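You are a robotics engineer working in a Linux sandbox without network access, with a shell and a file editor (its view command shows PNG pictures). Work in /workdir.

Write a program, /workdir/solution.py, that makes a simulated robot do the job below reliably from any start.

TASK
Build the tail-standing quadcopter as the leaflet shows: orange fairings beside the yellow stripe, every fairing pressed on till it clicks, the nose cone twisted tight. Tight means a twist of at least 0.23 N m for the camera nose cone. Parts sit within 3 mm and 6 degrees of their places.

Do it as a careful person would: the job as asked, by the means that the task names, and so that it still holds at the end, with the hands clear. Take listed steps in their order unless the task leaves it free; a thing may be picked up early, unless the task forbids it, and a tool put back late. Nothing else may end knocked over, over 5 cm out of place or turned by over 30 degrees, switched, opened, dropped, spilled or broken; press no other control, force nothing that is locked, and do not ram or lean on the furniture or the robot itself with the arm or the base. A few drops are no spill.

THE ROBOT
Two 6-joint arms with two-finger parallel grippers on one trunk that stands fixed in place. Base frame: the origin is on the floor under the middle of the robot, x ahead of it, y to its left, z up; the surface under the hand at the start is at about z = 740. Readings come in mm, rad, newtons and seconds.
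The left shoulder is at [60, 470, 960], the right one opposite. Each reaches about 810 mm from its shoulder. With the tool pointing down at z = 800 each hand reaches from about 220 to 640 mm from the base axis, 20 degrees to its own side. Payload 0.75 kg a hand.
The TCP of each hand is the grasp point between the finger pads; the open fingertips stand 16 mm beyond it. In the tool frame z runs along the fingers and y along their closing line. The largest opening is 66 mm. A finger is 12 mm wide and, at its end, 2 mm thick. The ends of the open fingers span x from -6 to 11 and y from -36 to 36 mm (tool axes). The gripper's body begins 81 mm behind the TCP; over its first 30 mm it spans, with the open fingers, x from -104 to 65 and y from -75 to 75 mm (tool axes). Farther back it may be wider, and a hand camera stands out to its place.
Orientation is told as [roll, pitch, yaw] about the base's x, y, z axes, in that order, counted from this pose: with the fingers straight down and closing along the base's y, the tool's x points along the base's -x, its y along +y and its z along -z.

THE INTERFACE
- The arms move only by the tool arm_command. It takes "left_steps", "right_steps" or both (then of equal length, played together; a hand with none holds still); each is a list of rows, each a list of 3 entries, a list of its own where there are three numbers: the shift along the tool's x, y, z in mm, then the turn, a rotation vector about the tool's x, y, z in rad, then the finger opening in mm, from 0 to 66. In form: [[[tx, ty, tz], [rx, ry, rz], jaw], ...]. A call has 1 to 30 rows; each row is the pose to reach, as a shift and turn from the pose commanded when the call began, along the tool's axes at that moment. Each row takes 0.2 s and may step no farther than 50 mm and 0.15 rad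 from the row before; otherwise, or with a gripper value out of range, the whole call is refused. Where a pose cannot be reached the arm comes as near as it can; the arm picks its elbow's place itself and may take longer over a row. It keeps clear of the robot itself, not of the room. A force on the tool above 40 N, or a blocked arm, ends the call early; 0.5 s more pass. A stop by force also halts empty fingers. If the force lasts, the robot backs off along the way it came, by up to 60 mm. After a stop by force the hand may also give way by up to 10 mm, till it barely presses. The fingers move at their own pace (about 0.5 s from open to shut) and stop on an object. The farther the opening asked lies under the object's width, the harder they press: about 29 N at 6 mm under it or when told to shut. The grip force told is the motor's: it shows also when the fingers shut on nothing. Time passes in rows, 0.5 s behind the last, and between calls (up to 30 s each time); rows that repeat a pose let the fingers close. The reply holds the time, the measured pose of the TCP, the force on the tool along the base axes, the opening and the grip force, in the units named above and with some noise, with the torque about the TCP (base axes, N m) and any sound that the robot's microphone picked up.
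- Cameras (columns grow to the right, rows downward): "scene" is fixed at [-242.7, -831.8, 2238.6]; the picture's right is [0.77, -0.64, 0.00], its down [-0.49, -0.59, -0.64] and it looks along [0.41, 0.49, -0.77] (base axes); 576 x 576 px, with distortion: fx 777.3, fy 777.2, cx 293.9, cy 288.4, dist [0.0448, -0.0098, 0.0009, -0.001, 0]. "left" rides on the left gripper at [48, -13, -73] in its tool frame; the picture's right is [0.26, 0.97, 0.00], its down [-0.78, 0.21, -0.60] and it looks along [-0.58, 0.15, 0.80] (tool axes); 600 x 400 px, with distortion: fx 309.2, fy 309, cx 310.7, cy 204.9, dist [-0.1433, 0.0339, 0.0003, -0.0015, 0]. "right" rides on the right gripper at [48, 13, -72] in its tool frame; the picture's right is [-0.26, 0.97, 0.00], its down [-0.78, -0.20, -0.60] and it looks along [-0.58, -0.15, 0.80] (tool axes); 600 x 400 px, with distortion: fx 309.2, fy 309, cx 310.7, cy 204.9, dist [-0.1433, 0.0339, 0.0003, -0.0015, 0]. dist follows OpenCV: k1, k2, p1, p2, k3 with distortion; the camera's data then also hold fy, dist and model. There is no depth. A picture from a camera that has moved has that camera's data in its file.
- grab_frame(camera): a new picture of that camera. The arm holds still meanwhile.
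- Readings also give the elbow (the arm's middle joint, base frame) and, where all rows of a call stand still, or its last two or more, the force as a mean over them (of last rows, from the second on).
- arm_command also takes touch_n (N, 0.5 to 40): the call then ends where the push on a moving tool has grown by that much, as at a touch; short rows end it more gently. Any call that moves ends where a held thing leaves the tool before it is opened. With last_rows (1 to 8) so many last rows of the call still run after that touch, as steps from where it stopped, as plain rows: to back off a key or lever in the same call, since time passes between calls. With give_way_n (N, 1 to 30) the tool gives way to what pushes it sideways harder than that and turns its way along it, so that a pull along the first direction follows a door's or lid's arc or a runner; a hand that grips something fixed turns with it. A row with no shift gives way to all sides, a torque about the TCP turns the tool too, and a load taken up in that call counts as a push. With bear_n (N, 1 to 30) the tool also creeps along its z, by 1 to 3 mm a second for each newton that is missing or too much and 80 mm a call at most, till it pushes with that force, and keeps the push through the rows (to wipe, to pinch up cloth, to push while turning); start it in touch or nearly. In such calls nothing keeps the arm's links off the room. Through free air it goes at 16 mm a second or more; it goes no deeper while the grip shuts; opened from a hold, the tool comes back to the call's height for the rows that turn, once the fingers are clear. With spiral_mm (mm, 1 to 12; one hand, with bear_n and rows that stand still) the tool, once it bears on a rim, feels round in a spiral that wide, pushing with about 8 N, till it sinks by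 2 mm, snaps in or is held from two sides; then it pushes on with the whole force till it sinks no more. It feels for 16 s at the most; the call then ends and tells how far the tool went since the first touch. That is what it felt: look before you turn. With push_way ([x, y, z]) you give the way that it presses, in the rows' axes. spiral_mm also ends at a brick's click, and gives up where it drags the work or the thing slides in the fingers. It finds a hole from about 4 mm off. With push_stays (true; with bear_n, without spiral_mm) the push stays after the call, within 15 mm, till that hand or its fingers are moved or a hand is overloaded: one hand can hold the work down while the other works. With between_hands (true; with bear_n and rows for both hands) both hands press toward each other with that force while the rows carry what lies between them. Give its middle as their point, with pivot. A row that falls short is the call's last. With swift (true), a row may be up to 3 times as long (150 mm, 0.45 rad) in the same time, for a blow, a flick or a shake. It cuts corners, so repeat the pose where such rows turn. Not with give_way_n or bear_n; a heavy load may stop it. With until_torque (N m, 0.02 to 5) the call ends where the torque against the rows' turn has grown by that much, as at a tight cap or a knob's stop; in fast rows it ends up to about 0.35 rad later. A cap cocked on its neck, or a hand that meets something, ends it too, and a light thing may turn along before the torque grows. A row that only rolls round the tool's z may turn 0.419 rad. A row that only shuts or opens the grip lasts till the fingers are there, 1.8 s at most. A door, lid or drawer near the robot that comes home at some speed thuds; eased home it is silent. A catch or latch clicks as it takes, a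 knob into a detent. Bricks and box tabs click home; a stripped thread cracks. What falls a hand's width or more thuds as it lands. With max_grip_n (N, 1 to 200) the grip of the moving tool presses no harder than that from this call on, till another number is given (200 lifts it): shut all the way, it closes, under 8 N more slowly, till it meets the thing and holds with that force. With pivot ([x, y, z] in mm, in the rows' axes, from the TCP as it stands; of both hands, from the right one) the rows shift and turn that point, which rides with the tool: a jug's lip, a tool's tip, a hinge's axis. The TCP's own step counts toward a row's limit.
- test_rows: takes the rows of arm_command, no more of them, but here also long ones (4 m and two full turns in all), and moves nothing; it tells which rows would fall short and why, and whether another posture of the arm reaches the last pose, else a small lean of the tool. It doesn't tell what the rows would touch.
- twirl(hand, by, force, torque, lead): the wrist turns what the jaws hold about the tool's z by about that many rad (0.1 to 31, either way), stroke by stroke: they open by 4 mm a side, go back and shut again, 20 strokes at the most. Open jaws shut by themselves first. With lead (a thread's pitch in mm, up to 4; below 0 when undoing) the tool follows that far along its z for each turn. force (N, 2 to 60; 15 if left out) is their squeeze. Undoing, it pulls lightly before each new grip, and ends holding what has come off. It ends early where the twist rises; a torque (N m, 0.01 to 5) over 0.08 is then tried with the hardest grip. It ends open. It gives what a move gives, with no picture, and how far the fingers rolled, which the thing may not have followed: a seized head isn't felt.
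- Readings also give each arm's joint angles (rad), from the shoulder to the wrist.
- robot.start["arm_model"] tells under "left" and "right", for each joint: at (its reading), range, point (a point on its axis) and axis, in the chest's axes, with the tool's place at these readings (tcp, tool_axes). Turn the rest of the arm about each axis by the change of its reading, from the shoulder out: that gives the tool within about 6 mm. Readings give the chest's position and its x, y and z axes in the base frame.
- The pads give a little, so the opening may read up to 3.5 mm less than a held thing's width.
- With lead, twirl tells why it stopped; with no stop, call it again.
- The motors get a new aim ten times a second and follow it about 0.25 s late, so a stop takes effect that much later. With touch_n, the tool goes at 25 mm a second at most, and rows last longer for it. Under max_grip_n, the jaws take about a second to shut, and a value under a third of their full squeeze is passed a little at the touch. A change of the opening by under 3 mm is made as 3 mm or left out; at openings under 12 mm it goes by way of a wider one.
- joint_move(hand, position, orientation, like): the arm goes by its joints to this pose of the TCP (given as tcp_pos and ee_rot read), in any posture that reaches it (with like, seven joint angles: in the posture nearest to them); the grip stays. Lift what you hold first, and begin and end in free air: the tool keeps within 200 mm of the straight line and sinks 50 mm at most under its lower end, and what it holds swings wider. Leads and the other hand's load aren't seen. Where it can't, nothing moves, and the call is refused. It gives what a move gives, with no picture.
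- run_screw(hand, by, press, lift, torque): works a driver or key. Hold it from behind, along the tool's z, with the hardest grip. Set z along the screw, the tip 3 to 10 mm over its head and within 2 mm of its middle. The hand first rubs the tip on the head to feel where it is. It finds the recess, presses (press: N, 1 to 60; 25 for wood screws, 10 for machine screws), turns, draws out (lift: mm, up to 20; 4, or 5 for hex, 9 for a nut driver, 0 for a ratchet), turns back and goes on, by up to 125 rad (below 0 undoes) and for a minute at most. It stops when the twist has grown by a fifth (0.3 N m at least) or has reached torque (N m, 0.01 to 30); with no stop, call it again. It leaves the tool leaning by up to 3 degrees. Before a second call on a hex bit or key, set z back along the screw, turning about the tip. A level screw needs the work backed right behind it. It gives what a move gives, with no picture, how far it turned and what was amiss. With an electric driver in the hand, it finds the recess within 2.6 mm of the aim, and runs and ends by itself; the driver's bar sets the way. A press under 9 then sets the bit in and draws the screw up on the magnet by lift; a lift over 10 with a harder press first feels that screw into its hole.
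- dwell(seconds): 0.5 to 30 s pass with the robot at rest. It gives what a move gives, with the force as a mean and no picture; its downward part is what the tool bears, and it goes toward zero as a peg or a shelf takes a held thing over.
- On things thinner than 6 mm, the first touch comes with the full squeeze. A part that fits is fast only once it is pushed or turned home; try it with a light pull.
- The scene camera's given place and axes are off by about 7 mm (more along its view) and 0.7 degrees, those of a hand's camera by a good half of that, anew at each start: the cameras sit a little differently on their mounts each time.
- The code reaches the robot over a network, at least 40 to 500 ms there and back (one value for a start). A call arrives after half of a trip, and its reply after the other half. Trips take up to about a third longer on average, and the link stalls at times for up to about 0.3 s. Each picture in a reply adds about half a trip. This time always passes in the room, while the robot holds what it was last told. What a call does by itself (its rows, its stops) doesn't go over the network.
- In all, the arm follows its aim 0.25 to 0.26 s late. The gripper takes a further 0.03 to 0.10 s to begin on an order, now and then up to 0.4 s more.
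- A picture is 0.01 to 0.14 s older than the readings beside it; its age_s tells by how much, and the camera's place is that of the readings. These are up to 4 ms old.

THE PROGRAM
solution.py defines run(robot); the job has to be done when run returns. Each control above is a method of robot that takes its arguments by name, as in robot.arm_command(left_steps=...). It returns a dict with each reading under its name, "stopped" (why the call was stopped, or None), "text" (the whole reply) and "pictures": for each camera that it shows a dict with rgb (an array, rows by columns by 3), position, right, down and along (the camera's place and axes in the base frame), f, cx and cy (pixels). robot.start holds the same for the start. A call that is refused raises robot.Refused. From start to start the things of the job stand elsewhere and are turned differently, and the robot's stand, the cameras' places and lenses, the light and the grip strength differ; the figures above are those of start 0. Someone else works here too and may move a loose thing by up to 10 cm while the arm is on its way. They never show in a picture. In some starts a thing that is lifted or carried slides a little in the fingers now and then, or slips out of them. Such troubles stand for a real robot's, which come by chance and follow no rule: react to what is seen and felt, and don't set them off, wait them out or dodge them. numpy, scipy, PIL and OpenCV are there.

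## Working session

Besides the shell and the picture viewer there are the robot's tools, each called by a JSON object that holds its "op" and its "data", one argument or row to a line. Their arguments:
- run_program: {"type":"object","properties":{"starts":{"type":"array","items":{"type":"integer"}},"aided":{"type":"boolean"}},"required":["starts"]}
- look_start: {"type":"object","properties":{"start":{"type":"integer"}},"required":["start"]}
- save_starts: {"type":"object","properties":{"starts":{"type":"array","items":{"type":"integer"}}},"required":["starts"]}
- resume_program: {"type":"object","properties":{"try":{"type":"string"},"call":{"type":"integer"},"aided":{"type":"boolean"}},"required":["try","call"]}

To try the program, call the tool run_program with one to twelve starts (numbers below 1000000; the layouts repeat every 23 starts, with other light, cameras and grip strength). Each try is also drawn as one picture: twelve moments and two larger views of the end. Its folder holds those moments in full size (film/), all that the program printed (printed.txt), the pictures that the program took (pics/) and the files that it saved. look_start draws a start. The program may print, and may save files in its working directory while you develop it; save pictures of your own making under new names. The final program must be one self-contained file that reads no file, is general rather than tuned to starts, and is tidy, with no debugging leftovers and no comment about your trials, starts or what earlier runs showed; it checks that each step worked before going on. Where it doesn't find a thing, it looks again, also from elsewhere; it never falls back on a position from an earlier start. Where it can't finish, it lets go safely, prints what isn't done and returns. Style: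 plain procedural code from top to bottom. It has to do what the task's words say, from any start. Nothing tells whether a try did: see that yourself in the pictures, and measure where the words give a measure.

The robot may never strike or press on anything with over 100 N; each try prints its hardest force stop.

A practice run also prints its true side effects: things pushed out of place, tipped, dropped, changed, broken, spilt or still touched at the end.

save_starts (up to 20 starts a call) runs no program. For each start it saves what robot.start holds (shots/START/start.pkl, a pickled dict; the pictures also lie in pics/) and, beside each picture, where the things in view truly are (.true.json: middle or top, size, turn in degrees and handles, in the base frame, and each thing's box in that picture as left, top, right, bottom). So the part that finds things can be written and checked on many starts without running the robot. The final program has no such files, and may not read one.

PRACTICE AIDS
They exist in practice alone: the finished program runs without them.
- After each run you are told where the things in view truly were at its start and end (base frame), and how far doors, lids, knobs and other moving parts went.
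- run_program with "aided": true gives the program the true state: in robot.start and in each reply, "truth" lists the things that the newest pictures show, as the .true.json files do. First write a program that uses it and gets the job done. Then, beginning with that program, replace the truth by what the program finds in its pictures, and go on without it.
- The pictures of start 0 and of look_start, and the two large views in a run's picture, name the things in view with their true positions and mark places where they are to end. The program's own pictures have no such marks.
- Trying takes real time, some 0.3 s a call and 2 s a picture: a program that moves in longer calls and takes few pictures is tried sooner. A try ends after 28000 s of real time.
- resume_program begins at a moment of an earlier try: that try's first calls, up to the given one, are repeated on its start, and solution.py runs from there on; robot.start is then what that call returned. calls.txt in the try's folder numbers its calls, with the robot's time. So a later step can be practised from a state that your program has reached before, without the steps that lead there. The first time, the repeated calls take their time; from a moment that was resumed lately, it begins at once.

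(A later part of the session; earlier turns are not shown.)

```bash
cd /workdir; cat src/task.py
```

```text
# ---------------------------------------------------------------- taking and fitting one part

def holding(hand):
    held = arms[hand]['held']
    return bool(held) and 0.6 * held['grasp']['width'] < arms[hand]['width'] < held['grasp']['width'] + 4


def slid_poses(view, shape, grip, others):
    """The few best fitting poses, in the tool's frame, that a part may have slid to between the fingers."""
    poses = [pose(TIP, Ry(tilt)) @ pose(-TIP) @ grip for tilt in np.arange(-1.5, 1.51, 0.05)]
    return scan(view, shape, poses, np.array([(x, 0, z) for x in range(-18, 19) for z in range(-18, 19)]), others)


def merit(fit):
    return fit['count'] * fit['share']


def outdoes(view, kind, tool, fit, rival):
    """Whether a fit in the tool's frame is to be believed before its rival.

    One that lies far off must fit the edges much better and the colour no worse, or the colour much better.
    The battery's lettering makes for false edges."""
    shift, angle = np.linalg.norm(gap(fit['T'], rival['T']).reshape(2, 3), axis=1)
    if shift < 2.5 and angle < 0.06:
        return fit['count'] > 1.2 * rival['count'] + 10
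    ratio = merit(fit) / (merit(rival) + 1)
    if fit['share'] < 0.42 or ratio < 1.15:
        return False
    gain = colour_gain(view, kind, tool @ fit['T'], tool @ rival['T'])
    return gain > -0.06 if ratio > (2.2 if kind == 'battery' else 1.6) else gain > 0.2 and angle < 0.15


def regard_held(hand):
    """Measure how the held part sits in the fingers. Gives the picture.

    It may have sunk or, if it fits poorly, have slid in any way, but a partly hidden fairing shows too little to tell."""
    view, thing, tool = look(hand), arms[hand]['held'], tool_pose(hand)
    shape, grip = KINDS[thing['kind']]['shape'], thing['grip']
    local = dict(view, T=inv(tool) @ view['T'])
    others = [(body, inv(tool) @ T) for body, T in bodies_but(thing)]
    skew = max(abs(grip[1, 2]) - 0.06, 0)
    spread = spread_about(TIP, grip, np.add([1.5, 0.6, 1.5, 0.015, 0.05, 0.015], skew * np.array([15, 8, 15, 0.6, 0.5, 0.6])))
    best = match(local, shape, grip, spread, others, (9, 7, 5, 4, 3, 2, 1.5))
    doubtful = shape is FAIRING and showing(local, shape, grip, others)[1] < 0.85 * showing(local, shape, grip, [])[1]
    starts = [] if doubtful else [pose(-depth * tool[2, :3] * [1, 0, 1]) @ grip for depth in range(3, 28, 3)]
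    if starts and best['share'] < 0.9 * thing['clear']:
        starts += slid_poses(local, shape, grip, others)
    slid = [match(local, shape, start, spread, others, (6, 4, 3, 2, 1.5)) for start in starts]
    best = max([best] + [fit for fit in slid if outdoes(view, thing['kind'], tool, fit, best)], key=merit)
    note('held', thing['kind'], gap(inv(grip) @ best['T'], pose()), best['share'], best['count'])
    if best['share'] > 0.3:
        thing.update(grip=best['T'], T=tool @ best['T'], clear=max(best['share'], 0.9 * thing['clear']))
    return view


def withdraw(hand):
    start = tool_pose(hand)
    for _ in range(2):
        if glide(hand, backed(start, LOOK_BACK), 15.0):
            break


def let_go(hand, opening):
    """Open the fingers and draw them back."""
    relax(hand)
    arms[hand]['held'] = None
    set_jaw(hand, opening)
    withdraw(hand)


def give_up_lost(hand):
    """The part has left the fingers: get clear and look for it."""
    thing, spot = arms[hand]['held'], tool_pose(hand)[:3, 3]
    note('LOST', thing['kind'], spot)
    print('A part (%s) is out of the %s hand before its time; looking for it.' % (thing['kind'], hand))
    let_go(hand, thing['grasp']['openings'][1])
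    forget(thing)
    observe(look(hand))
    seek(thing['kind'], spot)


def sighted(hand, thing):
    """Take a picture of the thing that the hand is about to grip. Tells whether it was measured in it."""
    view = look(hand)
    if thing['seat'] is None or thing['seat'][0] == 'stand':
        for loose in things_of('stand') if thing['seat'] else [thing]:
            loose['clarity'] = 0.0
        observe(view)
    if thing['seat'] and remeasure(view, thing) is False and not thing['done']:
        forget(thing)
    if not is_known(thing) or thing['seen_in'] != view['number']:
        return False
    if thing['seat'] is None:
        reconsider(view, thing)
    if thing['kind'] == 'cone' and not thing['done'] and not is_lying(thing['T']):
        face_cone(view, thing)
    return True


def approach(hand, thing, grasp, opening):
    """Bring the open fingers around a part, looking at it twice on the way. Tells whether they got there."""
    planned = thing['T']
    q = joints_for(hand, backed(thing['T'] @ grasp['T'], LOOK_BACK), 603.0)
    arms[hand]['jaw'] = 66.0
    if q is None or not (take_turn(hand) and travel(hand, q)):
        return False
    for distance in (40, 0):
        if not (sighted(hand, thing) or (distance == 0 and is_known(thing))):
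            note('not sighted', thing['kind'])
            break
        goal, moved = thing['T'] @ grasp['T'], gap(thing['T'], planned)
        cost = station_cost(hand, goal, 8, opening, grasp['width'], surroundings(thing), slack=1.5)
        if np.linalg.norm(moved[:3]) > 25 or np.linalg.norm(moved[3:]) > 0.35 or cost == np.inf:
            note('replan', thing['kind'], moved, cost)
            break
        arms[hand]['jaw'] = opening
        if not glide(hand, backed(goal, distance) if distance else raised(goal, 5)):
            break
        if not distance and hover(hand, goal, TIP, lambda miss, k: np.abs(miss).max() < 1.1 + 0.2 * k, 5, 5.0):
            return True
    withdraw(hand)
    return False


def squeezed(grip, kind, point):
    """A part's pose in the tool's frame after the shutting fingers have centred it and squared it, a round one half way."""
    if kind in ('wing', 'battery'):
        face = grip[:3, np.abs(grip[1, :2]).argmax()]
    else:
        face = unit([0, 1, 0] - 0.5 * grip[1, 2] * grip[:3, 2])
    grip = pose(TIP, turn(np.cross(face * np.sign(face[1]), [0, 1, 0]))) @ pose(-TIP) @ grip
    return pose((0, -apply(grip, point)[1], 0)) @ grip


def pick(move):
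    """Grip a part and lift it clear. Tells whether it is held."""
    hand, thing, grasp = move['hand'], move['thing'], move['grasp']
    depth = depth_of(thing)
    if not approach(hand, thing, grasp, move['opening']):
        return False
    grip = squeezed(inv(tool_pose(hand)) @ thing['T'], thing['kind'], grasp['point'])
    set_jaw(hand, 0)
    note('gripped', thing['kind'], hand, arms[hand]['width'], world['reply'][hand + '_grasp_force'])
    if abs(arms[hand]['width'] - grasp['width']) > 4:
        let_go(hand, move['opening'])
        observe(look(hand))
        return False
    thing.update(grasp=grasp, grip=grip, seat=('hand', hand), clear=0.7, done=False)
    arms[hand]['held'] = thing
    glide(hand, raised(tool_pose(hand), depth + 22), 5.0)
    if holding(hand):
        regard_held(hand)
    return holding(hand)


def tool_for(hand, seat, spin, height):
    """The tool pose that puts the held part at a height above its place in a seat, turned about its own axis by spin."""
    return raised(seat_pose(seat) @ pose(R=Rz(spin)), height) @ inv(arms[hand]['held']['grip'])


def foot_of(hand):
    thing = arms[hand]['held']
    return apply(tool_pose(hand) @ thing['grip'], FEET[thing['kind']])


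def foot_offset(hand, seat):
    """From the place of the held part's foot in the seat to where it is."""
    return foot_of(hand) - apply(seat_pose(seat), FEET[arms[hand]['held']['kind']])


def regard_seat(hand, seat):
    """Measure the held part and, in the same picture, what it is to go into. Gives the picture."""
    view = regard_held(hand)
    if seat[0] in ('slot', 'bay', 'nose'):
        remeasure_fuselage(view)
    elif seat[0] in BEARERS:
        remeasure(view, bearer_of(seat))
    else:
        observe(view)
    return view


def station_for(hand, seat, solids):
    """Cost, turn and opening for placing the held part as it now sits in the fingers."""
    thing, (rim, _, free) = arms[hand]['held'], SEATS[seat[0]]
    grasp = dict(thing['grasp'], T=inv(thing['grip']))
    return best_station(hand, thing['kind'], raised(seat_pose(seat), free), grasp, rim - free + 6, solids, 0.3, 0.7)


def placeable(hand, seat, spin, opening):
    thing, (rim, _, free) = arms[hand]['held'], SEATS[seat[0]]
    solids = surroundings(thing)
    if seat[0] == 'table' and gaps(balls_in(KINDS[thing['kind']]['shape'], seat_pose(seat)), solids).min() < 10:
        return False
    return station_cost(hand, tool_for(hand, seat, spin, free), rim - free + 3, opening, arms[hand]['width'], solids, slack=2.0) < np.inf


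def come_over(hand, seat):
    """Carry the held part to where the camera sees it over a seat. Gives the turn and the opening for placing it, or None."""
    for _ in range(3):
        cost, spin, opening = station_for(hand, seat, surroundings(arms[hand]['held']))
        if cost == np.inf:
            note('no station')
            return None
        q = joints_for(hand, within_reach(hand, backed(tool_for(hand, seat, spin, CLEAR_HEIGHTS[seat[0]]), 42)), 603.0)
        if q is None or not travel(hand, q) or not holding(hand):
            return None
        regard_seat(hand, seat)
        if not seat_exists(seat):
            return None
        if placeable(hand, seat, spin, opening):
            return spin, opening
        note('not placeable')
    return None


def rise_clear(hand, seat):
    """Lift the held part straight up, as far as it is lower than where it may be moved sideways over a seat."""
    lack = CLEAR_HEIGHTS[seat[0]] - foot_offset(hand, seat)[2]
    return lack < 0 or glide(hand, raised(tool_pose(hand), lack), 4.0)


def descend(hand, seat, height, step):
    """Lower the held part step by step to a height above its place. Gives how far it lags if it is held up, else 0."""
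    expected = foot_offset(hand, seat)[2]
    while foot_offset(hand, seat)[2] > height + 0.7:
        depth = min(step, foot_offset(hand, seat)[2] - height + 1)
        expected -= depth
        if not ease(hand, (0, 0, -depth)):
            break
        if foot_offset(hand, seat)[2] - expected > 4.5:
            return foot_offset(hand, seat)[2] - expected
    return 0.0


def lined_up(miss, tries):
    """Whether a foot that hovers over a seat is well aimed at it, has dipped into it already, or is held up above it."""
    return miss[2] < -5 or (np.hypot(*miss[:2]) < 0.45 + 0.06 * tries and miss[2] < 3) or (miss[2] > 6 and tries > 0)


def enter(hand, seat, spin, opening):
    """Bring the held part's foot into the mouth of a seat, trying around if it lands on the rim. Tells whether it is in.

    A fairing all but touches the wing's tip, so it comes down a little farther out."""
    thing = arms[hand]['held']
    rim, inside, _ = SEATS[seat[0]]
    outward, rise = (3.5, 6.0) if seat[0] == 'cap' else (0.0, 10.0)
    shy = pose(outward * unit((seat_pose(seat) - world['fuselage'])[:3, 3] * [1, 1, 0]))
    spot, high = 0, True
    world['entered'].add(seat)
    for _ in range(10):
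        if high and not (rise_clear(hand, seat) and glide(hand, shy @ tool_for(hand, seat, spin, CLEAR_HEIGHTS[seat[0]]))):
            return False
        aside = 0.5 * np.sqrt(int(spot)) * Rz(2.4 * int(spot))[:, 0]
        goal = pose(aside) @ tool_for(hand, seat, spin, rim + 3)
        if glide(hand, raised(shy @ goal if high else goal, rise - 1)):
            if hover(hand, goal, apply(thing['grip'], FEET[thing['kind']]), lined_up, 8, rise):
                descend(hand, seat, inside - 1, 8.0)
        if not holding(hand):
            return False
        regard_seat(hand, seat)
        if not seat_exists(seat):
            return False
        miss = foot_offset(hand, seat)
        note('probe', seat, spot, miss @ seat_pose(seat)[:3, :3], world['reply'][hand + '_wrist_force'])
        if miss[2] < inside and np.hypot(*miss[:2]) < (5 if seat[0] in ('ring', 'stand') else 3):
            return True
        spot += 1 if np.hypot(*(miss - aside)[:2]) < 0.9 else 0.5
        high = miss[2] > rim + 6
        glide(hand, raised(tool_pose(hand), max(rim + 4 - miss[2], 3)), 4.0)
        if not placeable(hand, seat, spin, opening):
            note('not placeable')
            break
    return False


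def centre_ring(hand, seat):
    """A wing has play in its slot, and a motor passes between the jig's posts only with the ring brought to their middle.

    A ring that is far out catches beside a post, so the motor draws it across on a rising way. Tells whether the way is free."""
    across = world['jig'][:3, :3] @ Rz(world['stripe'] + DIAGONALS[seat[1]])[:, 1]

    def way_to_middle():
        return (world['jig'][:3, 3] - foot_of(hand)) @ across * across

    for tries in range(6):
        off = np.linalg.norm(way_to_middle())
        note('ring off', -way_to_middle() @ across, foot_offset(hand, seat)[2])
        if off < 1.3 or foot_offset(hand, seat)[2] > SEATS['ring'][0] - 1:
            break
        if off < 3.2:
            ease(hand, way_to_middle())
        else:
            for height, share in ((12, 0), (19 + min(tries, 3), 1), (13, 1)):
                glide(hand, pose(share * way_to_middle() + [0, 0, height - foot_offset(hand, seat)[2]]) @ tool_pose(hand), 2.0)
                note('   drawn', -way_to_middle() @ across, foot_offset(hand, seat)[2])
        regard_held(hand)
    wing = bearer_of(seat)
    wing['T'] = turned(wing['T'], bearing(apply(inv(wing['T']), foot_of(hand))))
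    return np.linalg.norm(way_to_middle()) < 2.8 or foot_offset(hand, seat)[2] < 8


def lead_down(hand, seat, opening):
    """Lead the part on down, a wing or the battery as far as the fingers have good room. Tells whether it may be let go."""
    arm, free = arms[hand], SEATS[seat[0]][2]
    solids, home = surroundings(arm['held']), raised(tool_pose(hand), -foot_offset(hand, seat)[2])
    height = free
    if seat[0] in ('slot', 'bay'):
        limit = station_cost(hand, raised(home, free), 0, opening, arm['width'], solids) + 0.5
        while height > 4 and station_cost(hand, raised(home, height - 8), 0, opening, arm['width'], solids) < limit:
            height -= 4
    for _ in range(3):
        if seat[0] == 'ring' and not centre_ring(hand, seat):
            break
        lag = descend(hand, seat, height, 12.0)
        if foot_offset(hand, seat)[2] < free + 2.5:
            return True
        note('held up', foot_offset(hand, seat), lag)
        if not (lag and holding(hand) and ease(hand, (0, 0, lag))):
            break
    return False


def has_snapped():
    return 'snap' in world['heard'] or 'click' in world['heard']


def press(hand):
    """Push the held fairing down, ever harder, till it is heard to snap on. Tells whether it did."""
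    base, point = arms[hand]['aim'].copy(), arms[hand]['held']['grip'][:3, 3]
    for force in (12, 18, 23, 28, 32):
        if has_snapped() or not bear(hand, force, point, base):
            break
        note('press', force, world['heard'][:30], world['reply'][hand + '_wrist_force'])
    relax(hand)
    return has_snapped()


def insert(hand, seat, spin, opening):
    """Bring the held part as far into a seat as the hand is to take it, starting afresh if it sticks. Tells whether it is there."""
    for _ in range(3):
        if not enter(hand, seat, spin, opening):
            break
        if lead_down(hand, seat, opening) and (seat[0] != 'cap' or press(hand)):
            return True
        if not (holding(hand) and rise_clear(hand, seat)):
            break
        regard_seat(hand, seat)
        if not (seat_exists(seat) and placeable(hand, seat, spin, opening)):
            break
    return False


def set_down(hand, seat, spin, opening):
    """Stand or lay the held part on the table and look how it came to rest."""
    thing = arms[hand]['held']
    if not (glide(hand, tool_for(hand, seat, spin, 15)) and glide(hand, tool_for(hand, seat, spin, 4), 3.0)
            and ease(hand, (0, 0, -foot_offset(hand, seat)[2] - 2))):
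        return False
    thing.update(T=tool_pose(hand) @ thing['grip'] @ pose(R=Rz(-spin)), seat=None)
    thing['T'] = flattened(thing)
    let_go(hand, opening)
    observe(look(hand))
    return True


def fit_in(hand, seat, spin, opening):
    """Put the held part into a seat, let go and check that it is home. The cone is first turned onto its thread."""
    thing = arms[hand]['held']
    world['heard'] = ''
    if not insert(hand, seat, spin, opening):
        if holding(hand) and seat_exists(seat):
            rise_clear(hand, seat)
        return False
    note('release', seat, foot_offset(hand, seat))
    thing.update(T=raised(seat_pose(seat) @ pose(R=Rz(spin)), 3 * (seat[0] == 'nose')), seat=seat)
    if seat[0] == 'nose':
        turn_cone(hand, thing, CLOCKWISE, FIRST_TURN)
    let_go(hand, opening)
    view = inspect(hand, thing, look(hand))
    thing['done'] = seat[0] == 'cap' or is_home(thing)
    if view is None and seat[0] != 'cap':
        forget(thing)
        seek(thing['kind'], seat_pose(seat)[:3, 3])
    note('fitted', seat, view is not None, thing['done'], gap(thing['T'], seat_pose(seat)))
    return True


def place(hand, seat):
    """Carry the held part to a seat and leave it there. Tells whether it was let go."""
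    station = come_over(hand, seat)
    return station is not None and (set_down if seat[0] == 'table' else fit_in)(hand, seat, *station)


def set_aside(hand):
    """Put the held part in the nearest free place: upright or, failing that, as it hangs in the fingers."""
    thing, tool = arms[hand]['held'], tool_pose(hand)
    solids, best = surroundings(thing), (np.inf, None)
    for rest in (None, resting(KINDS[thing['kind']]['shape'], (tool @ thing['grip'])[2, :3])):
        for stop, cost in stopovers(thing['kind'], rest, solids):
            cost += np.linalg.norm((seat_pose(stop) - tool)[:3, 3]) / 300
            if cost < best[0]:
                best = min(best, (cost + station_for(hand, stop, solids)[0], stop), key=lambda entry: entry[0])
        if best[1]:
            note('set aside', best[1], best[0])
            place(hand, best[1])
            return


def carry_out(move):
    """Make one move. Whatever goes wrong, the hand ends empty and the list of things is up to date."""
    hand, thing = move['hand'], move['thing']
    note('MOVE', thing['kind'], hand, move['seat'], move['cost'], np.degrees(np.arccos(-move['grasp']['T'][2, 2])), thing['T'][:3, 3])
    if not (pick(move) and place(hand, move['seat'])):
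        thing['misses'].append(move['hold'])
    for slack in SLACKS:
        if holding(hand):
            world['slack'] = max(world['slack'], slack)
            set_aside(hand)
    if arms[hand]['held']:
        give_up_lost(hand)


# ---------------------------------------------------------------- twisting the nose cone

# Readings of the twist, in N m; the joints' friction makes up to 0.2 of them.
TIGHT_TWIST, SURE_TWIST = 0.45, 0.72
CONE_WIDTH, CONE_PUSH, THREAD_DROP, FIRST_TURN, UNDOING_TURN = 54.5, 7.0, 1.5, 0.3, 2.0
CLOCKWISE, ANTICLOCKWISE = -1, 1


def plan_stroke(cone, way):
    """The hand, first grasp and length of the best stroke that the cone can be given this way round, or None."""
    solids, step, best = surroundings(cone), np.pi / 36, (-np.inf, None)
    for hand, lean in itertools.product(HANDS, (33, 40, 46, 52)):
        outward = bearing(cone['T'][:3, 3] - arms[hand]['shoulder']) - bearing(cone['T'][:3, 0])
        grasps = pinch((0, 0, 19), outward + way * np.arange(-14, 15) * step, [lean], CONE_WIDTH, (66, 66))
        costs = [station_cost(hand, cone['T'] @ grasp['T'], 10, 66, CONE_WIDTH, solids) for grasp in grasps]
        for first, count in itertools.product(range(17), range(4, 13)):
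            worth = 0.5 * count - max(costs[first:first + count + 1])
            if worth > best[0]:
                best = worth, (hand, grasps[first], count * step)
    return best[1]


def turn_cone(hand, cone, way, length):
    """Shut the fingers on the cone and turn it till it resists. Gives the greatest twist that was felt.

    The cone is pushed down all the while, so that it stays on its neck where the thread doesn't hold it."""
    set_jaw(hand, 0)
    start, axis, twist = tool_pose(hand), cone['T'][:3, 3], 0.0
    angles = way * np.arange(0.04, length, 0.04)
    path = [joints_for(hand, pose(axis + [0, 0, THREAD_DROP * angle], Rz(angle)) @ pose(-axis) @ start, 604.5) for angle in angles]
    path = list(itertools.takewhile(lambda q: q is not None, path))
    aims = [aim + push_lead(hand, q, TIP, CONE_PUSH) for aim, q in zip(aims_for(hand, path, arms[hand]['q']), path)]
    bear(hand, CONE_PUSH, TIP, arms[hand]['aim'].copy())
    while aims and twist < SURE_TWIST and abs(arms[hand]['width'] - CONE_WIDTH) < 4:
        count = 1 if twist > TIGHT_TWIST else 2
        if not play(hand, aims[:count], hold=2):
            break
        aims, twist = aims[count:], max(twist, world['reply'][hand + '_moment'][2])
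        note('twist', np.degrees(gap(tool_pose(hand), start)[5]), world['reply'][hand + '_moment'][2], world['heard'][:30])
    cone.update(T=turned(cone['T'], gap(tool_pose(hand), start)[5]), faced=False)
    return twist


def lens_bearing(cone):
    """How far the cone's lens is turned from the stripe."""
    return bearing((inv(world['fuselage']) @ cone['T'])[:3, 0])


def stroke(cone, way, longest=FULL):
    """Give the cone one stroke and look whether it still sits on its neck. Gives the twist that was felt."""
    plan, twist = daring(plan_stroke, cone, way), 0.0
    if plan is None:
        return twist
    hand, grasp, length = plan
    if approach(hand, cone, grasp, 66):
        twist = turn_cone(hand, cone, way, min(length, longest))
        let_go(hand, 66)
    if inspect(hand, cone, look(hand)) is None:
        forget(cone)
        seek('cone', cone['T'][:3, 3])
    cone['done'] = is_known(cone) and not is_cocked(cone['T'])
    note('stroke', hand, twist, np.degrees(lens_bearing(cone)), cone['T'][2, 3] - world['jig'][2, 3], cone['done'])
    return twist


def tighten(cone):
    """Twist the cone stroke by stroke till it stops against a twist well over the one that is asked. Tells whether it did."""
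    for _ in range(6):
        before = cone['T']
        twist = stroke(cone, CLOCKWISE)
        if not cone['done']:
            break
        if twist > TIGHT_TWIST:
            find_lens(cone)
            if twist > SURE_TWIST or abs(gap(cone['T'], before)[5]) < 0.1:
                return True
    return False


def is_askew(cone):
    """Whether the tightened cone's lens has ended beside the stripe instead of over it."""
    return abs(lens_bearing(cone)) > (0.09 if cone['faced'] else 0.5)


def loosen(cone):
    """Turn the cone back till it is well off its thread, so that it can be lifted alone and set on afresh."""
    tight, undone = dict(cone), 0.0
    for _ in range(5):
        before = cone['T']
        stroke(cone, ANTICLOCKWISE, max(UNDOING_TURN + 0.1 - undone, 0.4))
        undone += gap(cone['T'], before)[5]
        if cone['done'] and undone > UNDOING_TURN:
            measured = find_lens(cone) and tight['faced']
            cone['done'] = measured and abs(gap(cone['T'], tight['T'])[5]) < QUARTER_TURN + 0.2
        if not cone['done']:
            return


# ---------------------------------------------------------------- the job

MOST_MISSES = 8


def daring(plan, *things):
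    """The move that a plan gives with the usual room around the hand or, failing that, with less."""
    for slack in SLACKS:
        world['slack'] = slack
        move = plan(*things)
        if move:
            return move
    world['slack'] = 0.0
    return None


def make_room():
    """Before anything is built, set the parts in the open that the quadcopter would shut in."""
    for _ in range(8):
        world['slack'] = 0.0
        thing = shut_in_part()
        move = thing and daring(plan_clearing, thing)
        if not move:
            return
        carry_out(move)


def open_steps():
    return [(kind, seat) for kind, seat in steps() if not (thing_at(*seat) and thing_at(*seat)['done'])]


def plan_filling(things, seat):
    kind = things[0]['kind']
    placing = placings(kind, seat, holds_for(kind, 'standing'), surroundings(thing_at(*seat)), 0.3)
    return placing and (plan_move(things, seat, placing) or plan_clearing(things[0]))


def plan_step(kind, seat):
    """The next move toward filling a seat, or None. Parts that have fallen over are stood up first."""
    for thing in loose_parts():
        move = is_lying(thing['T']) and len(thing['misses']) < MOST_MISSES and daring(plan_clearing, thing)
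        if move:
            return move
    filled_seats = [earlier for _, earlier in steps()[:steps().index((kind, seat))]]
    spare = [thing for thing in things_of(kind) if thing['seat'] not in filled_seats and not is_lying(thing['T'])]
    spare = [thing for thing in spare if thing['seat'] == seat] or spare
    spare = [thing for thing in spare if len(thing['misses']) < MOST_MISSES]
    near = [thing for thing in loose_parts() if np.linalg.norm((thing['T'] - seat_pose(seat))[:2, 3]) < 150]
    return spare and (daring(plan_filling, spare, seat) or cheapest_move(map(plan_clearing, near)))


def advance(kind, seat):
    """Make one move toward filling a seat. Tells whether there is hope for it."""
    move = plan_step(kind, seat)
    if move:
        carry_out(move)
        return True
    lacking = missing(kind)
    seek(kind, world['jig'][:3, 3])
    return missing(kind) < lacking


def fill_seats():
    """Do the leaflet's steps in their order. Tells whether every part is in its place."""
    for _ in range(70):
        if not (open_steps() and advance(*open_steps()[0])):
            break
        stage()
    return not open_steps()


def build():
    """Fit all parts and tighten the nose cone. Gives a list of what isn't done."""
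    stage()
    make_room()
    for tries_left in (2, 1, 0):
        if not fill_seats():
            break
        cone = thing_at('nose', 0)
        if tighten(cone):
            if not is_askew(cone):
                return []
            if not tries_left:
                return ["nose cone's lens over the stripe"]
            loosen(cone)
    return ['%s in %s %d' % (kind, *seat) for kind, seat in open_steps()] + ['nose cone twisted tight']


def run(robot):
    undone = build() if get_ready(robot) else ['the whole job, as the jig with the fuselage was not found']
    for hand in HANDS:
        park(hand)
    print('Not done: ' + '; '.join(undone) if undone else 'The quadcopter is built.')
```

```bash
cd /workdir; cat src/plan.py
```

```text
# ---------------------------------------------------------------- where parts go, and how a hand gets them there

TIP = np.array([3.3, 0, 13])
LOOK_BACK = 95.0
# By how many mm the room that is wanted around the hand is cut down, step by step, where there is no other way.
SLACKS = (0.0, 1.2, 2.4, 4.0, 5.5)
LEANS, WING_LEANS = (12, 24, 33, 40, 46, 51, 56, 62, 68), (0, 10, 20, 30, 38, 45, 51, 56, 61, 66)
RIGHTING_LEANS, SHIFTING_LEANS = (44, 50, 56, 62), (75, 90, 105, 120, 135)


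def pinch(point, headings, leans, width, openings, cost=0.0, use='standing', short=0.0, rolls=None):
    """Grasps with the fingertips at a point of a part, or short of it; T is the tool's pose in the part's frame.

    width is what the jaws then read, and openings are the roomy and the tight one to come with.
    A grasp is of use for a 'standing' or a 'lying' part, or is a 'makeshift' that only gets a standing one into the open."""
    angles = itertools.product(headings, np.radians(leans), np.radians(rolls or ((0, 180) if use == 'lying' else (0,))))
    return [dict(T=pose(point - R @ (TIP + [0, 0, short]), R), point=np.array(point, float), width=width, openings=openings,
                 cost=cost, use=use) for R in itertools.starmap(leaning, angles)]


CONE_HEADINGS = np.arange(24) * np.pi / 12
FAIRING_GRASPS = (pinch((0, 0, 14), [0], LEANS, 33.6, (48, 41)) + pinch((0, 0, 23), [0], LEANS, 33.6, (48, 41), 1)
                  + pinch((0, 0, 23), np.arange(3) * np.pi / 72, range(37, 50, 2), 33.6, (46, 41), 3, 'makeshift', -5, (-34, 34))
                  + pinch((0, 0, 15), [0], RIGHTING_LEANS + SHIFTING_LEANS, 33.6, (52, 44), use='lying'))
GRASPS = dict(
    wing=(pinch((24, 0, 26), [0, np.pi], WING_LEANS, 11.4, (32, 21)) + pinch((20, 0, 37), [0, np.pi], WING_LEANS, 11.4, (32, 21), 0.4)
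          + pinch((26.9, 3, 24), [-QUARTER_TURN], RIGHTING_LEANS + (75, 90), 52.5, (66, 62), use='lying')
          + pinch((26.9, -3, 24), [QUARTER_TURN], RIGHTING_LEANS + (75, 90), 52.5, (66, 62), use='lying')),
    motor=(pinch((0, 0, 13), [0], LEANS, 12.3, (24, 20))
           + pinch((0, 0, 13), [0], RIGHTING_LEANS + (68,), 12.3, (36, 24), use='lying', rolls=(0,))
           + pinch((0, 0, 13), [0], RIGHTING_LEANS, 12.3, (36, 24), 6, 'lying', rolls=(180,))
           + pinch((0, 0, -11), [0], SHIFTING_LEANS, 20.5, (42, 32), use='lying')),
    orange=FAIRING_GRASPS,
    white=FAIRING_GRASPS,
    battery=(pinch((0, 0, 58), [0], LEANS, 26.8, (46, 39)) + pinch((0, 0, 66), [0], LEANS, 26.8, (46, 39), 1)
             + pinch((0, 0, 58), [-0.3, 0.3], LEANS, 26.8, (46, 39), 3, 'makeshift')
             + pinch((0, 0, 66), [-0.3, 0.3], LEANS, 26.8, (46, 39), 4, 'makeshift')
             + pinch((0, 0, 45), [0], RIGHTING_LEANS + SHIFTING_LEANS, 26.8, (46, 39), use='lying')),
    cone=(pinch((0, 0, 22), CONE_HEADINGS, LEANS, 54.5, (66, 62)) + pinch((0, 0, 33), CONE_HEADINGS, LEANS, 54.5, (66, 62), 1)
          + pinch((0, 0, 43), CONE_HEADINGS, LEANS, 53.5, (66, 62), 3, 'makeshift')
          + pinch((0, 0, 43), CONE_HEADINGS, LEANS[-4:], 52.0, (66, 62), 5, 'makeshift', short=7)
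          + pinch((0, 0, 26), [np.pi], RIGHTING_LEANS + (68,) + SHIFTING_LEANS, 54.5, (66, 62), use='lying')))
# The point of each part that leads into its seat.
FEET = dict(dict.fromkeys(GRASPS, (0, 0, 0)), wing=(2.1, 0, 0), motor=(0, 0, MOTOR_FOOT))
# For each sort of seat, in mm above a part's place there: where its foot meets the rim, how far down it must
# come to be surely in, and how far down it must be led before it may be let go.
SEATS = dict(slot=(71, 58, 50), ring=(22.4, 18, 13), stand=(22.4, 18, 10), cap=(FLANGE_TOP, 2.8, 0), bay=(56, 52, 25), nose=(6, 4.4, 3),
             table=(0, 0, 0))
# And the height at which it may be moved sideways over the seat and what stands up from that.
CLEAR_HEIGHTS = dict(slot=83, ring=40, stand=40, cap=27, bay=68, nose=34, table=15)
BEARERS = dict(ring='slot', cap='ring')


def table_seat(T):
    return 'table', tuple(T.flat)


def seat_pose(seat):
    """Where a part ends in a seat."""
    sort, k = seat
    if sort == 'table':
        return np.reshape(k, (4, 4))
    if sort == 'stand':
        return bearer_of(seat)['T'] @ pose((STAND_SEATS[k], 0, STAND_HEIGHT))
    if sort == 'ring':
        return levelled(bearer_of(seat)['T'] @ pose((RING_PLACE, 0, RING_HEIGHT)))
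    if sort == 'cap':
        return levelled(bearer_of(seat)['T'])
    if sort == 'slot':
        return world['fuselage'] @ pose(R=Rz(DIAGONALS[k])) @ pose((RAIL_PLACE, 0, SLOT_FLOOR))
    if sort == 'bay':
        return world['fuselage'] @ pose((0, 0, BAY_FLOOR), Rz(DIAGONALS[0]))
    return world['fuselage'] @ pose((0, 0, SHOULDER_RING), Rz(QUARTER_TURN))


def steps():
    """The leaflet's steps as (kind, seat); within each step the seats far from the robot come first."""
    far_first = sorted(range(4), key=lambda k: -(Rz(world['stripe'] + DIAGONALS[k])[:2, 0] @ [1, 0.1]))
    return ([('wing', ('slot', k)) for k in far_first] + [('motor', ('ring', k)) for k in far_first]
            + [('orange' if np.cos(DIAGONALS[k]) < 0 else 'white', ('cap', k)) for k in far_first]
            + [('battery', ('bay', 0)), ('cone', ('nose', 0))])


def bearer_of(seat):
    """The thing that a seat is part of, unless that is the fuselage or the table."""
    if seat[0] == 'stand':
        return next(iter(things_of('stand')), None)
    return thing_at(BEARERS[seat[0]], seat[1]) if seat[0] in BEARERS else None


def seat_exists(seat):
    return bearer_of(seat) is not None or seat[0] not in ('stand', *BEARERS)


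def vacant_seats(kind):
    """The seats for a kind of part that exist by now and are empty."""
    seats = [('stand', k) for k in range(4) if kind == 'motor']
    seats += [seat for part, seat in steps() if part == kind] if world['ready'] else []
    return [seat for seat in seats if seat_exists(seat) and not thing_at(*seat)]


def holds_for(kind, use, leans=None):
    """Holds (hand, number of the grasp) of one use, if wanted only those that lean within a range of degrees."""
    low, high = leans or (0, 180)
    return [(hand, number) for hand in HANDS for number, grasp in enumerate(GRASPS[kind])
            if grasp['use'] == use and low - 1 < np.degrees(np.arccos(-grasp['T'][2, 2])) < high + 1]


def backed(T, distance):
    """A tool pose drawn back along the fingers; a hand that leans far over its camera is righted a little on the way."""
    lean = np.arccos(np.clip(-T[2, 2], -1, 1)) * (T[2, 0] < 0)
    return T @ pose((0, 0, -distance), Ry(0.45 * max(lean - 0.45, 0) * distance / LOOK_BACK))


def strain(q):
    """How awkward a posture is: nearly stretched, with a straight wrist, or much twisted."""
    beyond = np.maximum([0.75 - q[2], 0.55 - q[4], q[4] - 1.9, abs(q[3]) - 1.1, abs(q[5]) - 1.5], 0)
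    return ((beyond / [0.22, 0.22, 0.2, 1.0, 1.0]) ** 2).sum()


def crowding(hand, q, opening, solids, slack=0.0):
    """How tight the room around the hand is; endless where it might touch."""
    balls = balls_of(hand, q, opening)
    over_table = balls[:, 2] - balls[:, 3] - world['jig'][2, 3] + 0.2 * MARGINS
    room = (np.minimum(gaps(balls, solids), over_table) + slack + world['slack']) / MARGINS
    fingers = 2 * len(FINGER_BALLS)
    lack = np.maximum([1 - room[:fingers].min(), 1 - room[fingers:].min()], 0)
    return np.inf if lack.max() > 0.75 else 4 * (lack ** 2).sum()


def station_cost(hand, tool, rise, opening, width, solids, limit=np.inf, slack=0.0):
    """The cost of opening and shutting the fingers at a tool pose that the hand reaches along them or from rise mm above."""
    reach = 602.0 + 0.7 * min(slack + world['slack'], 2)
    q = joints_for(hand, tool, reach)
    over = None if q is None else joints_for(hand, raised(tool, rise), reach + 0.5)
    if over is None:
        return np.inf
    cost = max(strain(q), strain(over)) + 0.7 * (1 + tool[2, 2]) + 6 * tool[2, 1] ** 2
    if cost < limit:
        cost += max(crowding(hand, q, jaws, solids, slack) for jaws in (opening, width))
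    for distance in (25, 55, LOOK_BACK):
        q = joints_for(hand, backed(tool, distance), reach) if cost < limit else None
        if q is None:
            return np.inf
        cost += 0.3 * crowding(hand, q, opening, solids, slack)
    return cost


def pressing_cost(hand, tool):
    """The shoulder needs travel to spare if the hand is to press down from a pose."""
    q = joints_for(hand, tool, 604.0)
    return np.inf if q is None else (max(q[1] - JOINT_HIGH[1] + 0.065, 0) / 0.03) ** 2


def best_station(hand, kind, T, grasp, rise, solids, tight, slack=0.0):
    """The best way to have a part at T in this grasp: its cost, the turn of the part about its axis, and the jaws' opening."""
    pressed = KINDS[kind]['shape'] is FAIRING and T[2, 3] > world['jig'][2, 3] + 40
    spins = np.arange(0, FULL - 0.01, KINDS[kind]['period'] or np.pi / (48 if pressed else 24))
    tools = T @ np.array([pose(R=Rz(spin)) for spin in spins]) @ grasp['T']
    spans = np.linalg.norm(tools[:, :3, 3] - HAND_LENGTH * tools[:, :3, 2] - arms[hand]['shoulder'], axis=1)
    best = np.inf, 0.0, 66
    for k in np.argsort(spans):
        if spans[k] < 620 and tools[k, 2, 2] < -0.3 and abs(tools[k, 2, 1]) < 0.42:
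            for opening, extra in zip(grasp['openings'], np.add((0, tight), pressing_cost(hand, tools[k]) if pressed else 0)):
                if extra < best[0]:
                    cost = station_cost(hand, tools[k], rise, opening, grasp['width'], solids, best[0] - extra, slack)
                    best = min(best, (cost + extra, spins[k], opening))
    return best


def stations(kind, T, rise, holds, solids, tight=1.0):
    """The best station for each of the holds that will do for a part at T."""
    found = {}
    for hand, number in holds:
        if np.linalg.norm(T[:3, 3] - arms[hand]['shoulder']) < 850:
            cost, spin, opening = best_station(hand, kind, T, GRASPS[kind][number], rise + 10, solids, tight)
            if cost < np.inf:
                found[hand, number] = cost + GRASPS[kind][number]['cost'], spin, opening
    return found


def placings(kind, seat, holds, solids, tight=1.0):
    """The stations for letting a part go in a seat."""
    free = SEATS[seat[0]][2]
    return stations(kind, raised(seat_pose(seat), free), CLEAR_HEIGHTS[seat[0]] - 10 - free, holds, solids, tight)


def depth_of(thing):
    """How far a part must rise to be out of its seat."""
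    return max(SEATS[thing['seat'][0]][0] - gap(thing['T'], seat_pose(thing['seat']))[2], 0) if thing['seat'] else 0


def least_cost(options):
    return min(options.values(), default=(np.inf,))[0]


def surroundings(*left_out, more=()):
    return solids_of(bodies_but(*left_out) + [(TRUNK, pose())] + list(more))


def pickings(thing, solids):
    """The stations for picking a part up; holds that failed on it cost more."""
    kind, found = thing['kind'], {}
    for use in ('lying',) if is_lying(thing['T']) else ('standing', 'makeshift'):
        if least_cost(found) > 3:
            found.update(stations(kind, thing['T'], depth_of(thing), holds_for(kind, use), solids))
    return {hold: (cost + 0.5 * len(thing['misses']) + thing['misses'].count(hold), *rest) for hold, (cost, *rest) in found.items()}


def stopovers(kind, rest, solids):
    """Free seats in which a part may wait, upright or in another rest, each with a cost for nearness to other things."""
    if kind == 'motor' and rest is None:
        return [(seat, 0.0) for seat in vacant_seats(kind)]
    period = KINDS[kind]['period'] if rest is None else FULL
    found = []
    for x, y in itertools.product(range(295, 600, 55), range(-480, 481, 60)):
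        for yaw in np.arange(0, period - 0.01, np.pi / 6) if period else [0.0]:
            T = pose((x, y, world['jig'][2, 3]), Rz(yaw)) @ (pose() if rest is None else rest)
            room = gaps(balls_in(KINDS[kind]['shape'], T), solids, 70.0).min()
            if room > 22:
                found.append((table_seat(T), ((70 - room) / 45) ** 2))
    return found


def cheapest(options, count):
    """The cheapest few holds of each hand."""
    ranked = sorted(options, key=options.get)
    return [hold for hand in HANDS for hold in [hold for hold in ranked if hold[0] == hand][:count]]


def move_of(cost, thing, hold, station, seat):
    grasp = GRASPS[thing['kind']][hold[1]]
    grasp = dict(grasp, T=pose(R=Rz(station[1])) @ grasp['T'])
    return dict(cost=cost, thing=thing, hold=hold, hand=hold[0], grasp=grasp, opening=station[2], seat=seat)


def cheapest_move(moves):
    return min(filter(None, moves), key=lambda move: move['cost'], default=None)


def plan_stopover(thing, picking, onward, rest=None, future=()):
    """The best move to a stopover from which one of the onward holds, each with its further cost, can take the part."""
    kind, solids, later = thing['kind'], surroundings(thing), surroundings(thing, more=future)
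    first, best = cheapest(picking, 4), None
    for stop, nearness in sorted(stopovers(kind, rest, later) if picking else [], key=lambda entry: entry[1]):
        limit = best['cost'] - 0.1 - least_cost(picking) - nearness if best else np.inf
        holds = [hold for hold in onward if onward[hold] < limit]
        taking = stations(kind, seat_pose(stop), SEATS[stop[0]][0], holds, later)
        further = min((cost + onward[hold] for hold, (cost, _, _) in taking.items()), default=np.inf)
        if further < limit and np.abs(gap(seat_pose(stop), thing['T']) / [20, 20, 20, 0.2, 0.2, 0.2]).max() > 1:
            putting = placings(kind, stop, first, solids)
            best = cheapest_move([best] + [move_of(picking[hold][0] + cost + nearness + further, thing, hold, picking[hold], stop)
                                           for hold, (cost, _, _) in putting.items()])
    return best


def plan_move(things, seat, placing):
    """The next move that brings one of the standing things toward the seat: straight there, or to a stopover first."""
    picks = [(thing, pickings(thing, surroundings(thing))) for thing in things]
    best = cheapest_move(move_of(station[0] + placing[hold][0], thing, hold, station, seat)
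                         for thing, picking in picks for hold, station in picking.items() if hold in placing)
    thing, picking = min(picks, key=lambda pick: least_cost(pick[1]))
    if least_cost(picking) + least_cost(placing) + 2.5 < (best['cost'] if best else np.inf):
        detour = plan_stopover(thing, picking, {hold: placing[hold][0] + 2.5 for hold in cheapest(placing, 3)})
        best = cheapest_move([best, detour and detour['seat'] != seat and detour])
    return best


def finished_shapes():
    """The wings and fairings as they will stand on the fuselage."""
    wings = [seat_pose(('slot', k)) for k in range(4)]
    return [(WING, T) for T in wings] + [(FAIRING, T @ pose((RING_PLACE, 0, RING_HEIGHT))) for T in wings]


def loose_parts():
    return [thing for thing in things_of(*GRASPS) if thing['seat'] is None]


def plan_opening(thing, picking):
    """A move that stands a part up in the open or, if it lies awkwardly for that, lays it down better."""
    kind, future = thing['kind'], finished_shapes()
    easy = [hold for hold in holds_for(kind, 'standing', (30, 33)) if GRASPS[kind][hold[1]]['cost'] == 0]
    easy = dict.fromkeys(easy[::len(easy) // 8 + 1], 0.0)
    if not is_lying(thing['T']):
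        return plan_stopover(thing, picking, easy, None, future)
    righting = holds_for(kind, 'lying', (0, 68))
    move = plan_stopover(thing, {hold: picking[hold] for hold in righting if hold in picking}, easy, None, future)
    if move is None or move['cost'] > 7:
        flattest = max(KINDS[kind]['rests'], key=lambda rest: rest[2, :2] @ thing['T'][2, :2] - abs(rest[2, 2]))
        onward = dict.fromkeys(holds_for(kind, 'lying', (56, 56)), 4.0)
        move = cheapest_move([move, plan_stopover(thing, picking, onward, flattest, future)])
    return move


def plan_clearing(thing):
    """A move that sets a part in the open or, where no hand gets at it, the neighbour that is most in the way."""
    picking = pickings(thing, surroundings(thing))
    moves = [plan_opening(thing, picking)]
    if moves[0] is None or least_cost(picking) > 4:
        neighbours = [near for near in loose_parts() if near is not thing and np.linalg.norm((near['T'] - thing['T'])[:3, 3]) < 170]
        gains = [(least_cost(pickings(thing, surroundings(thing, near))), np.linalg.norm((near['T'] - thing['T'])[:3, 3]), k)
                 for k, near in enumerate(neighbours)]
        for cost, _, k in sorted(gains):
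            if moves[0] is None or cost < least_cost(picking) - 2:
                move = plan_opening(neighbours[k], pickings(neighbours[k], surroundings(neighbours[k])))
                if move:
                    return move
    return moves[0]


def shut_in_part():
    """A part that can hardly be picked up once the wings stand on the fuselage, the one that is easiest now."""
    costs = []
    for thing in loose_parts():
        if thing['kind'] != 'wing':
            later = least_cost(pickings(thing, surroundings(thing, more=finished_shapes())))
            now = least_cost(pickings(thing, surroundings(thing))) if later > 2.5 else later
            if later == np.inf or later > now + 1.5:
                costs.append((now, thing))
    return min(costs, key=lambda entry: entry[0], default=(0, None))[1]


# ---------------------------------------------------------------- travelling

def moving_balls(hand, q):
    """Spheres for the arm and for what it holds."""
    arm = arms[hand]
    balls = balls_of(hand, q, max(arm['jaw'], arm['width']))
    held = arm['held']
    return np.vstack([balls, balls_in(KINDS[held['kind']]['shape'], tool_at(hand, q) @ held['grip'])]) if held else balls


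def ascent(hand, q, floor):
    """Joint vectors that lead up from q till the hand and its load are above the floor."""
    balls, T = moving_balls(hand, q), tool_at(hand, q)
    height = floor - (balls[:, 2] - balls[:, 3]).min()
    return straight(hand, T, within_reach(hand, raised(T, height), 600.0), 25.0) if height > 3 else []


def travel(hand, goal):
    """Go up, across and down to a joint vector, no higher than is needed to pass over everything."""
    arm, table = arms[hand], world['jig'][2, 3]
    solids = surroundings(arm['held'])
    apart = balls_of(other(hand), arms[other(hand)]['q'], 66)
    best = 0.0, None
    for floor in (100, 165, 220, 290):
        up, down = ascent(hand, arm['q'], table + floor), ascent(hand, goal, table + floor)
        if up is None or down is None:
            continue
        first, last = ([arm['q']] + up)[-1], ([goal] + down)[-1]
        across = np.linspace(first, last, int(np.abs(last - first).max() / 0.04) + 2)
        room = min([30.0] + [5 * gaps(moving_balls(hand, q), solids).min() for q in up + down])
        for k, q in enumerate(across):
            balls = moving_balls(hand, q)
            spare = min(gaps(balls, solids).min(), (balls[:, 2] - balls[:, 3]).min() - table - 70,
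                        (cdist(balls[:, :3], apart[:, :3]) - balls[:, 3:] - apart[:, 3]).min())
            room = min(room, spare * (2 if k in (0, len(across) - 1) else 1))
        if room > best[0]:
            best = room, up + [first, last] + down[::-1] + [goal]
        if room > 20:
            break
    note('travel', floor, best[0])
    return best[1] is not None and drive(hand, best[1], 35.0 if arm['held'] else 45.0)


def rest_posture(hand, eye):
    """A posture beside the table in which the arm hides least of it from the eye."""
    rays = unit(table_grid(50) - eye)

    def shade(q):
        balls = balls_of(hand, q, 66)
        return (np.linalg.norm(np.cross(rays[:, None], balls[:, :3] - eye), axis=2) < balls[:, 3] + 15).any(1).sum() + abs(q[0])

    side = np.sign(arms[hand]['shoulder'][1])
    return min((np.array([side * swing, tilt, 2.15, 0, 1.3, 0]) for swing in (0.3, 0.6, 0.9, 1.2) for tilt in (-0.75, -0.45)), key=shade)


def park(hand):
    return np.abs(arms[hand]['q'] - arms[hand]['rest']).max() < 0.1 or travel(hand, arms[hand]['rest'])
```

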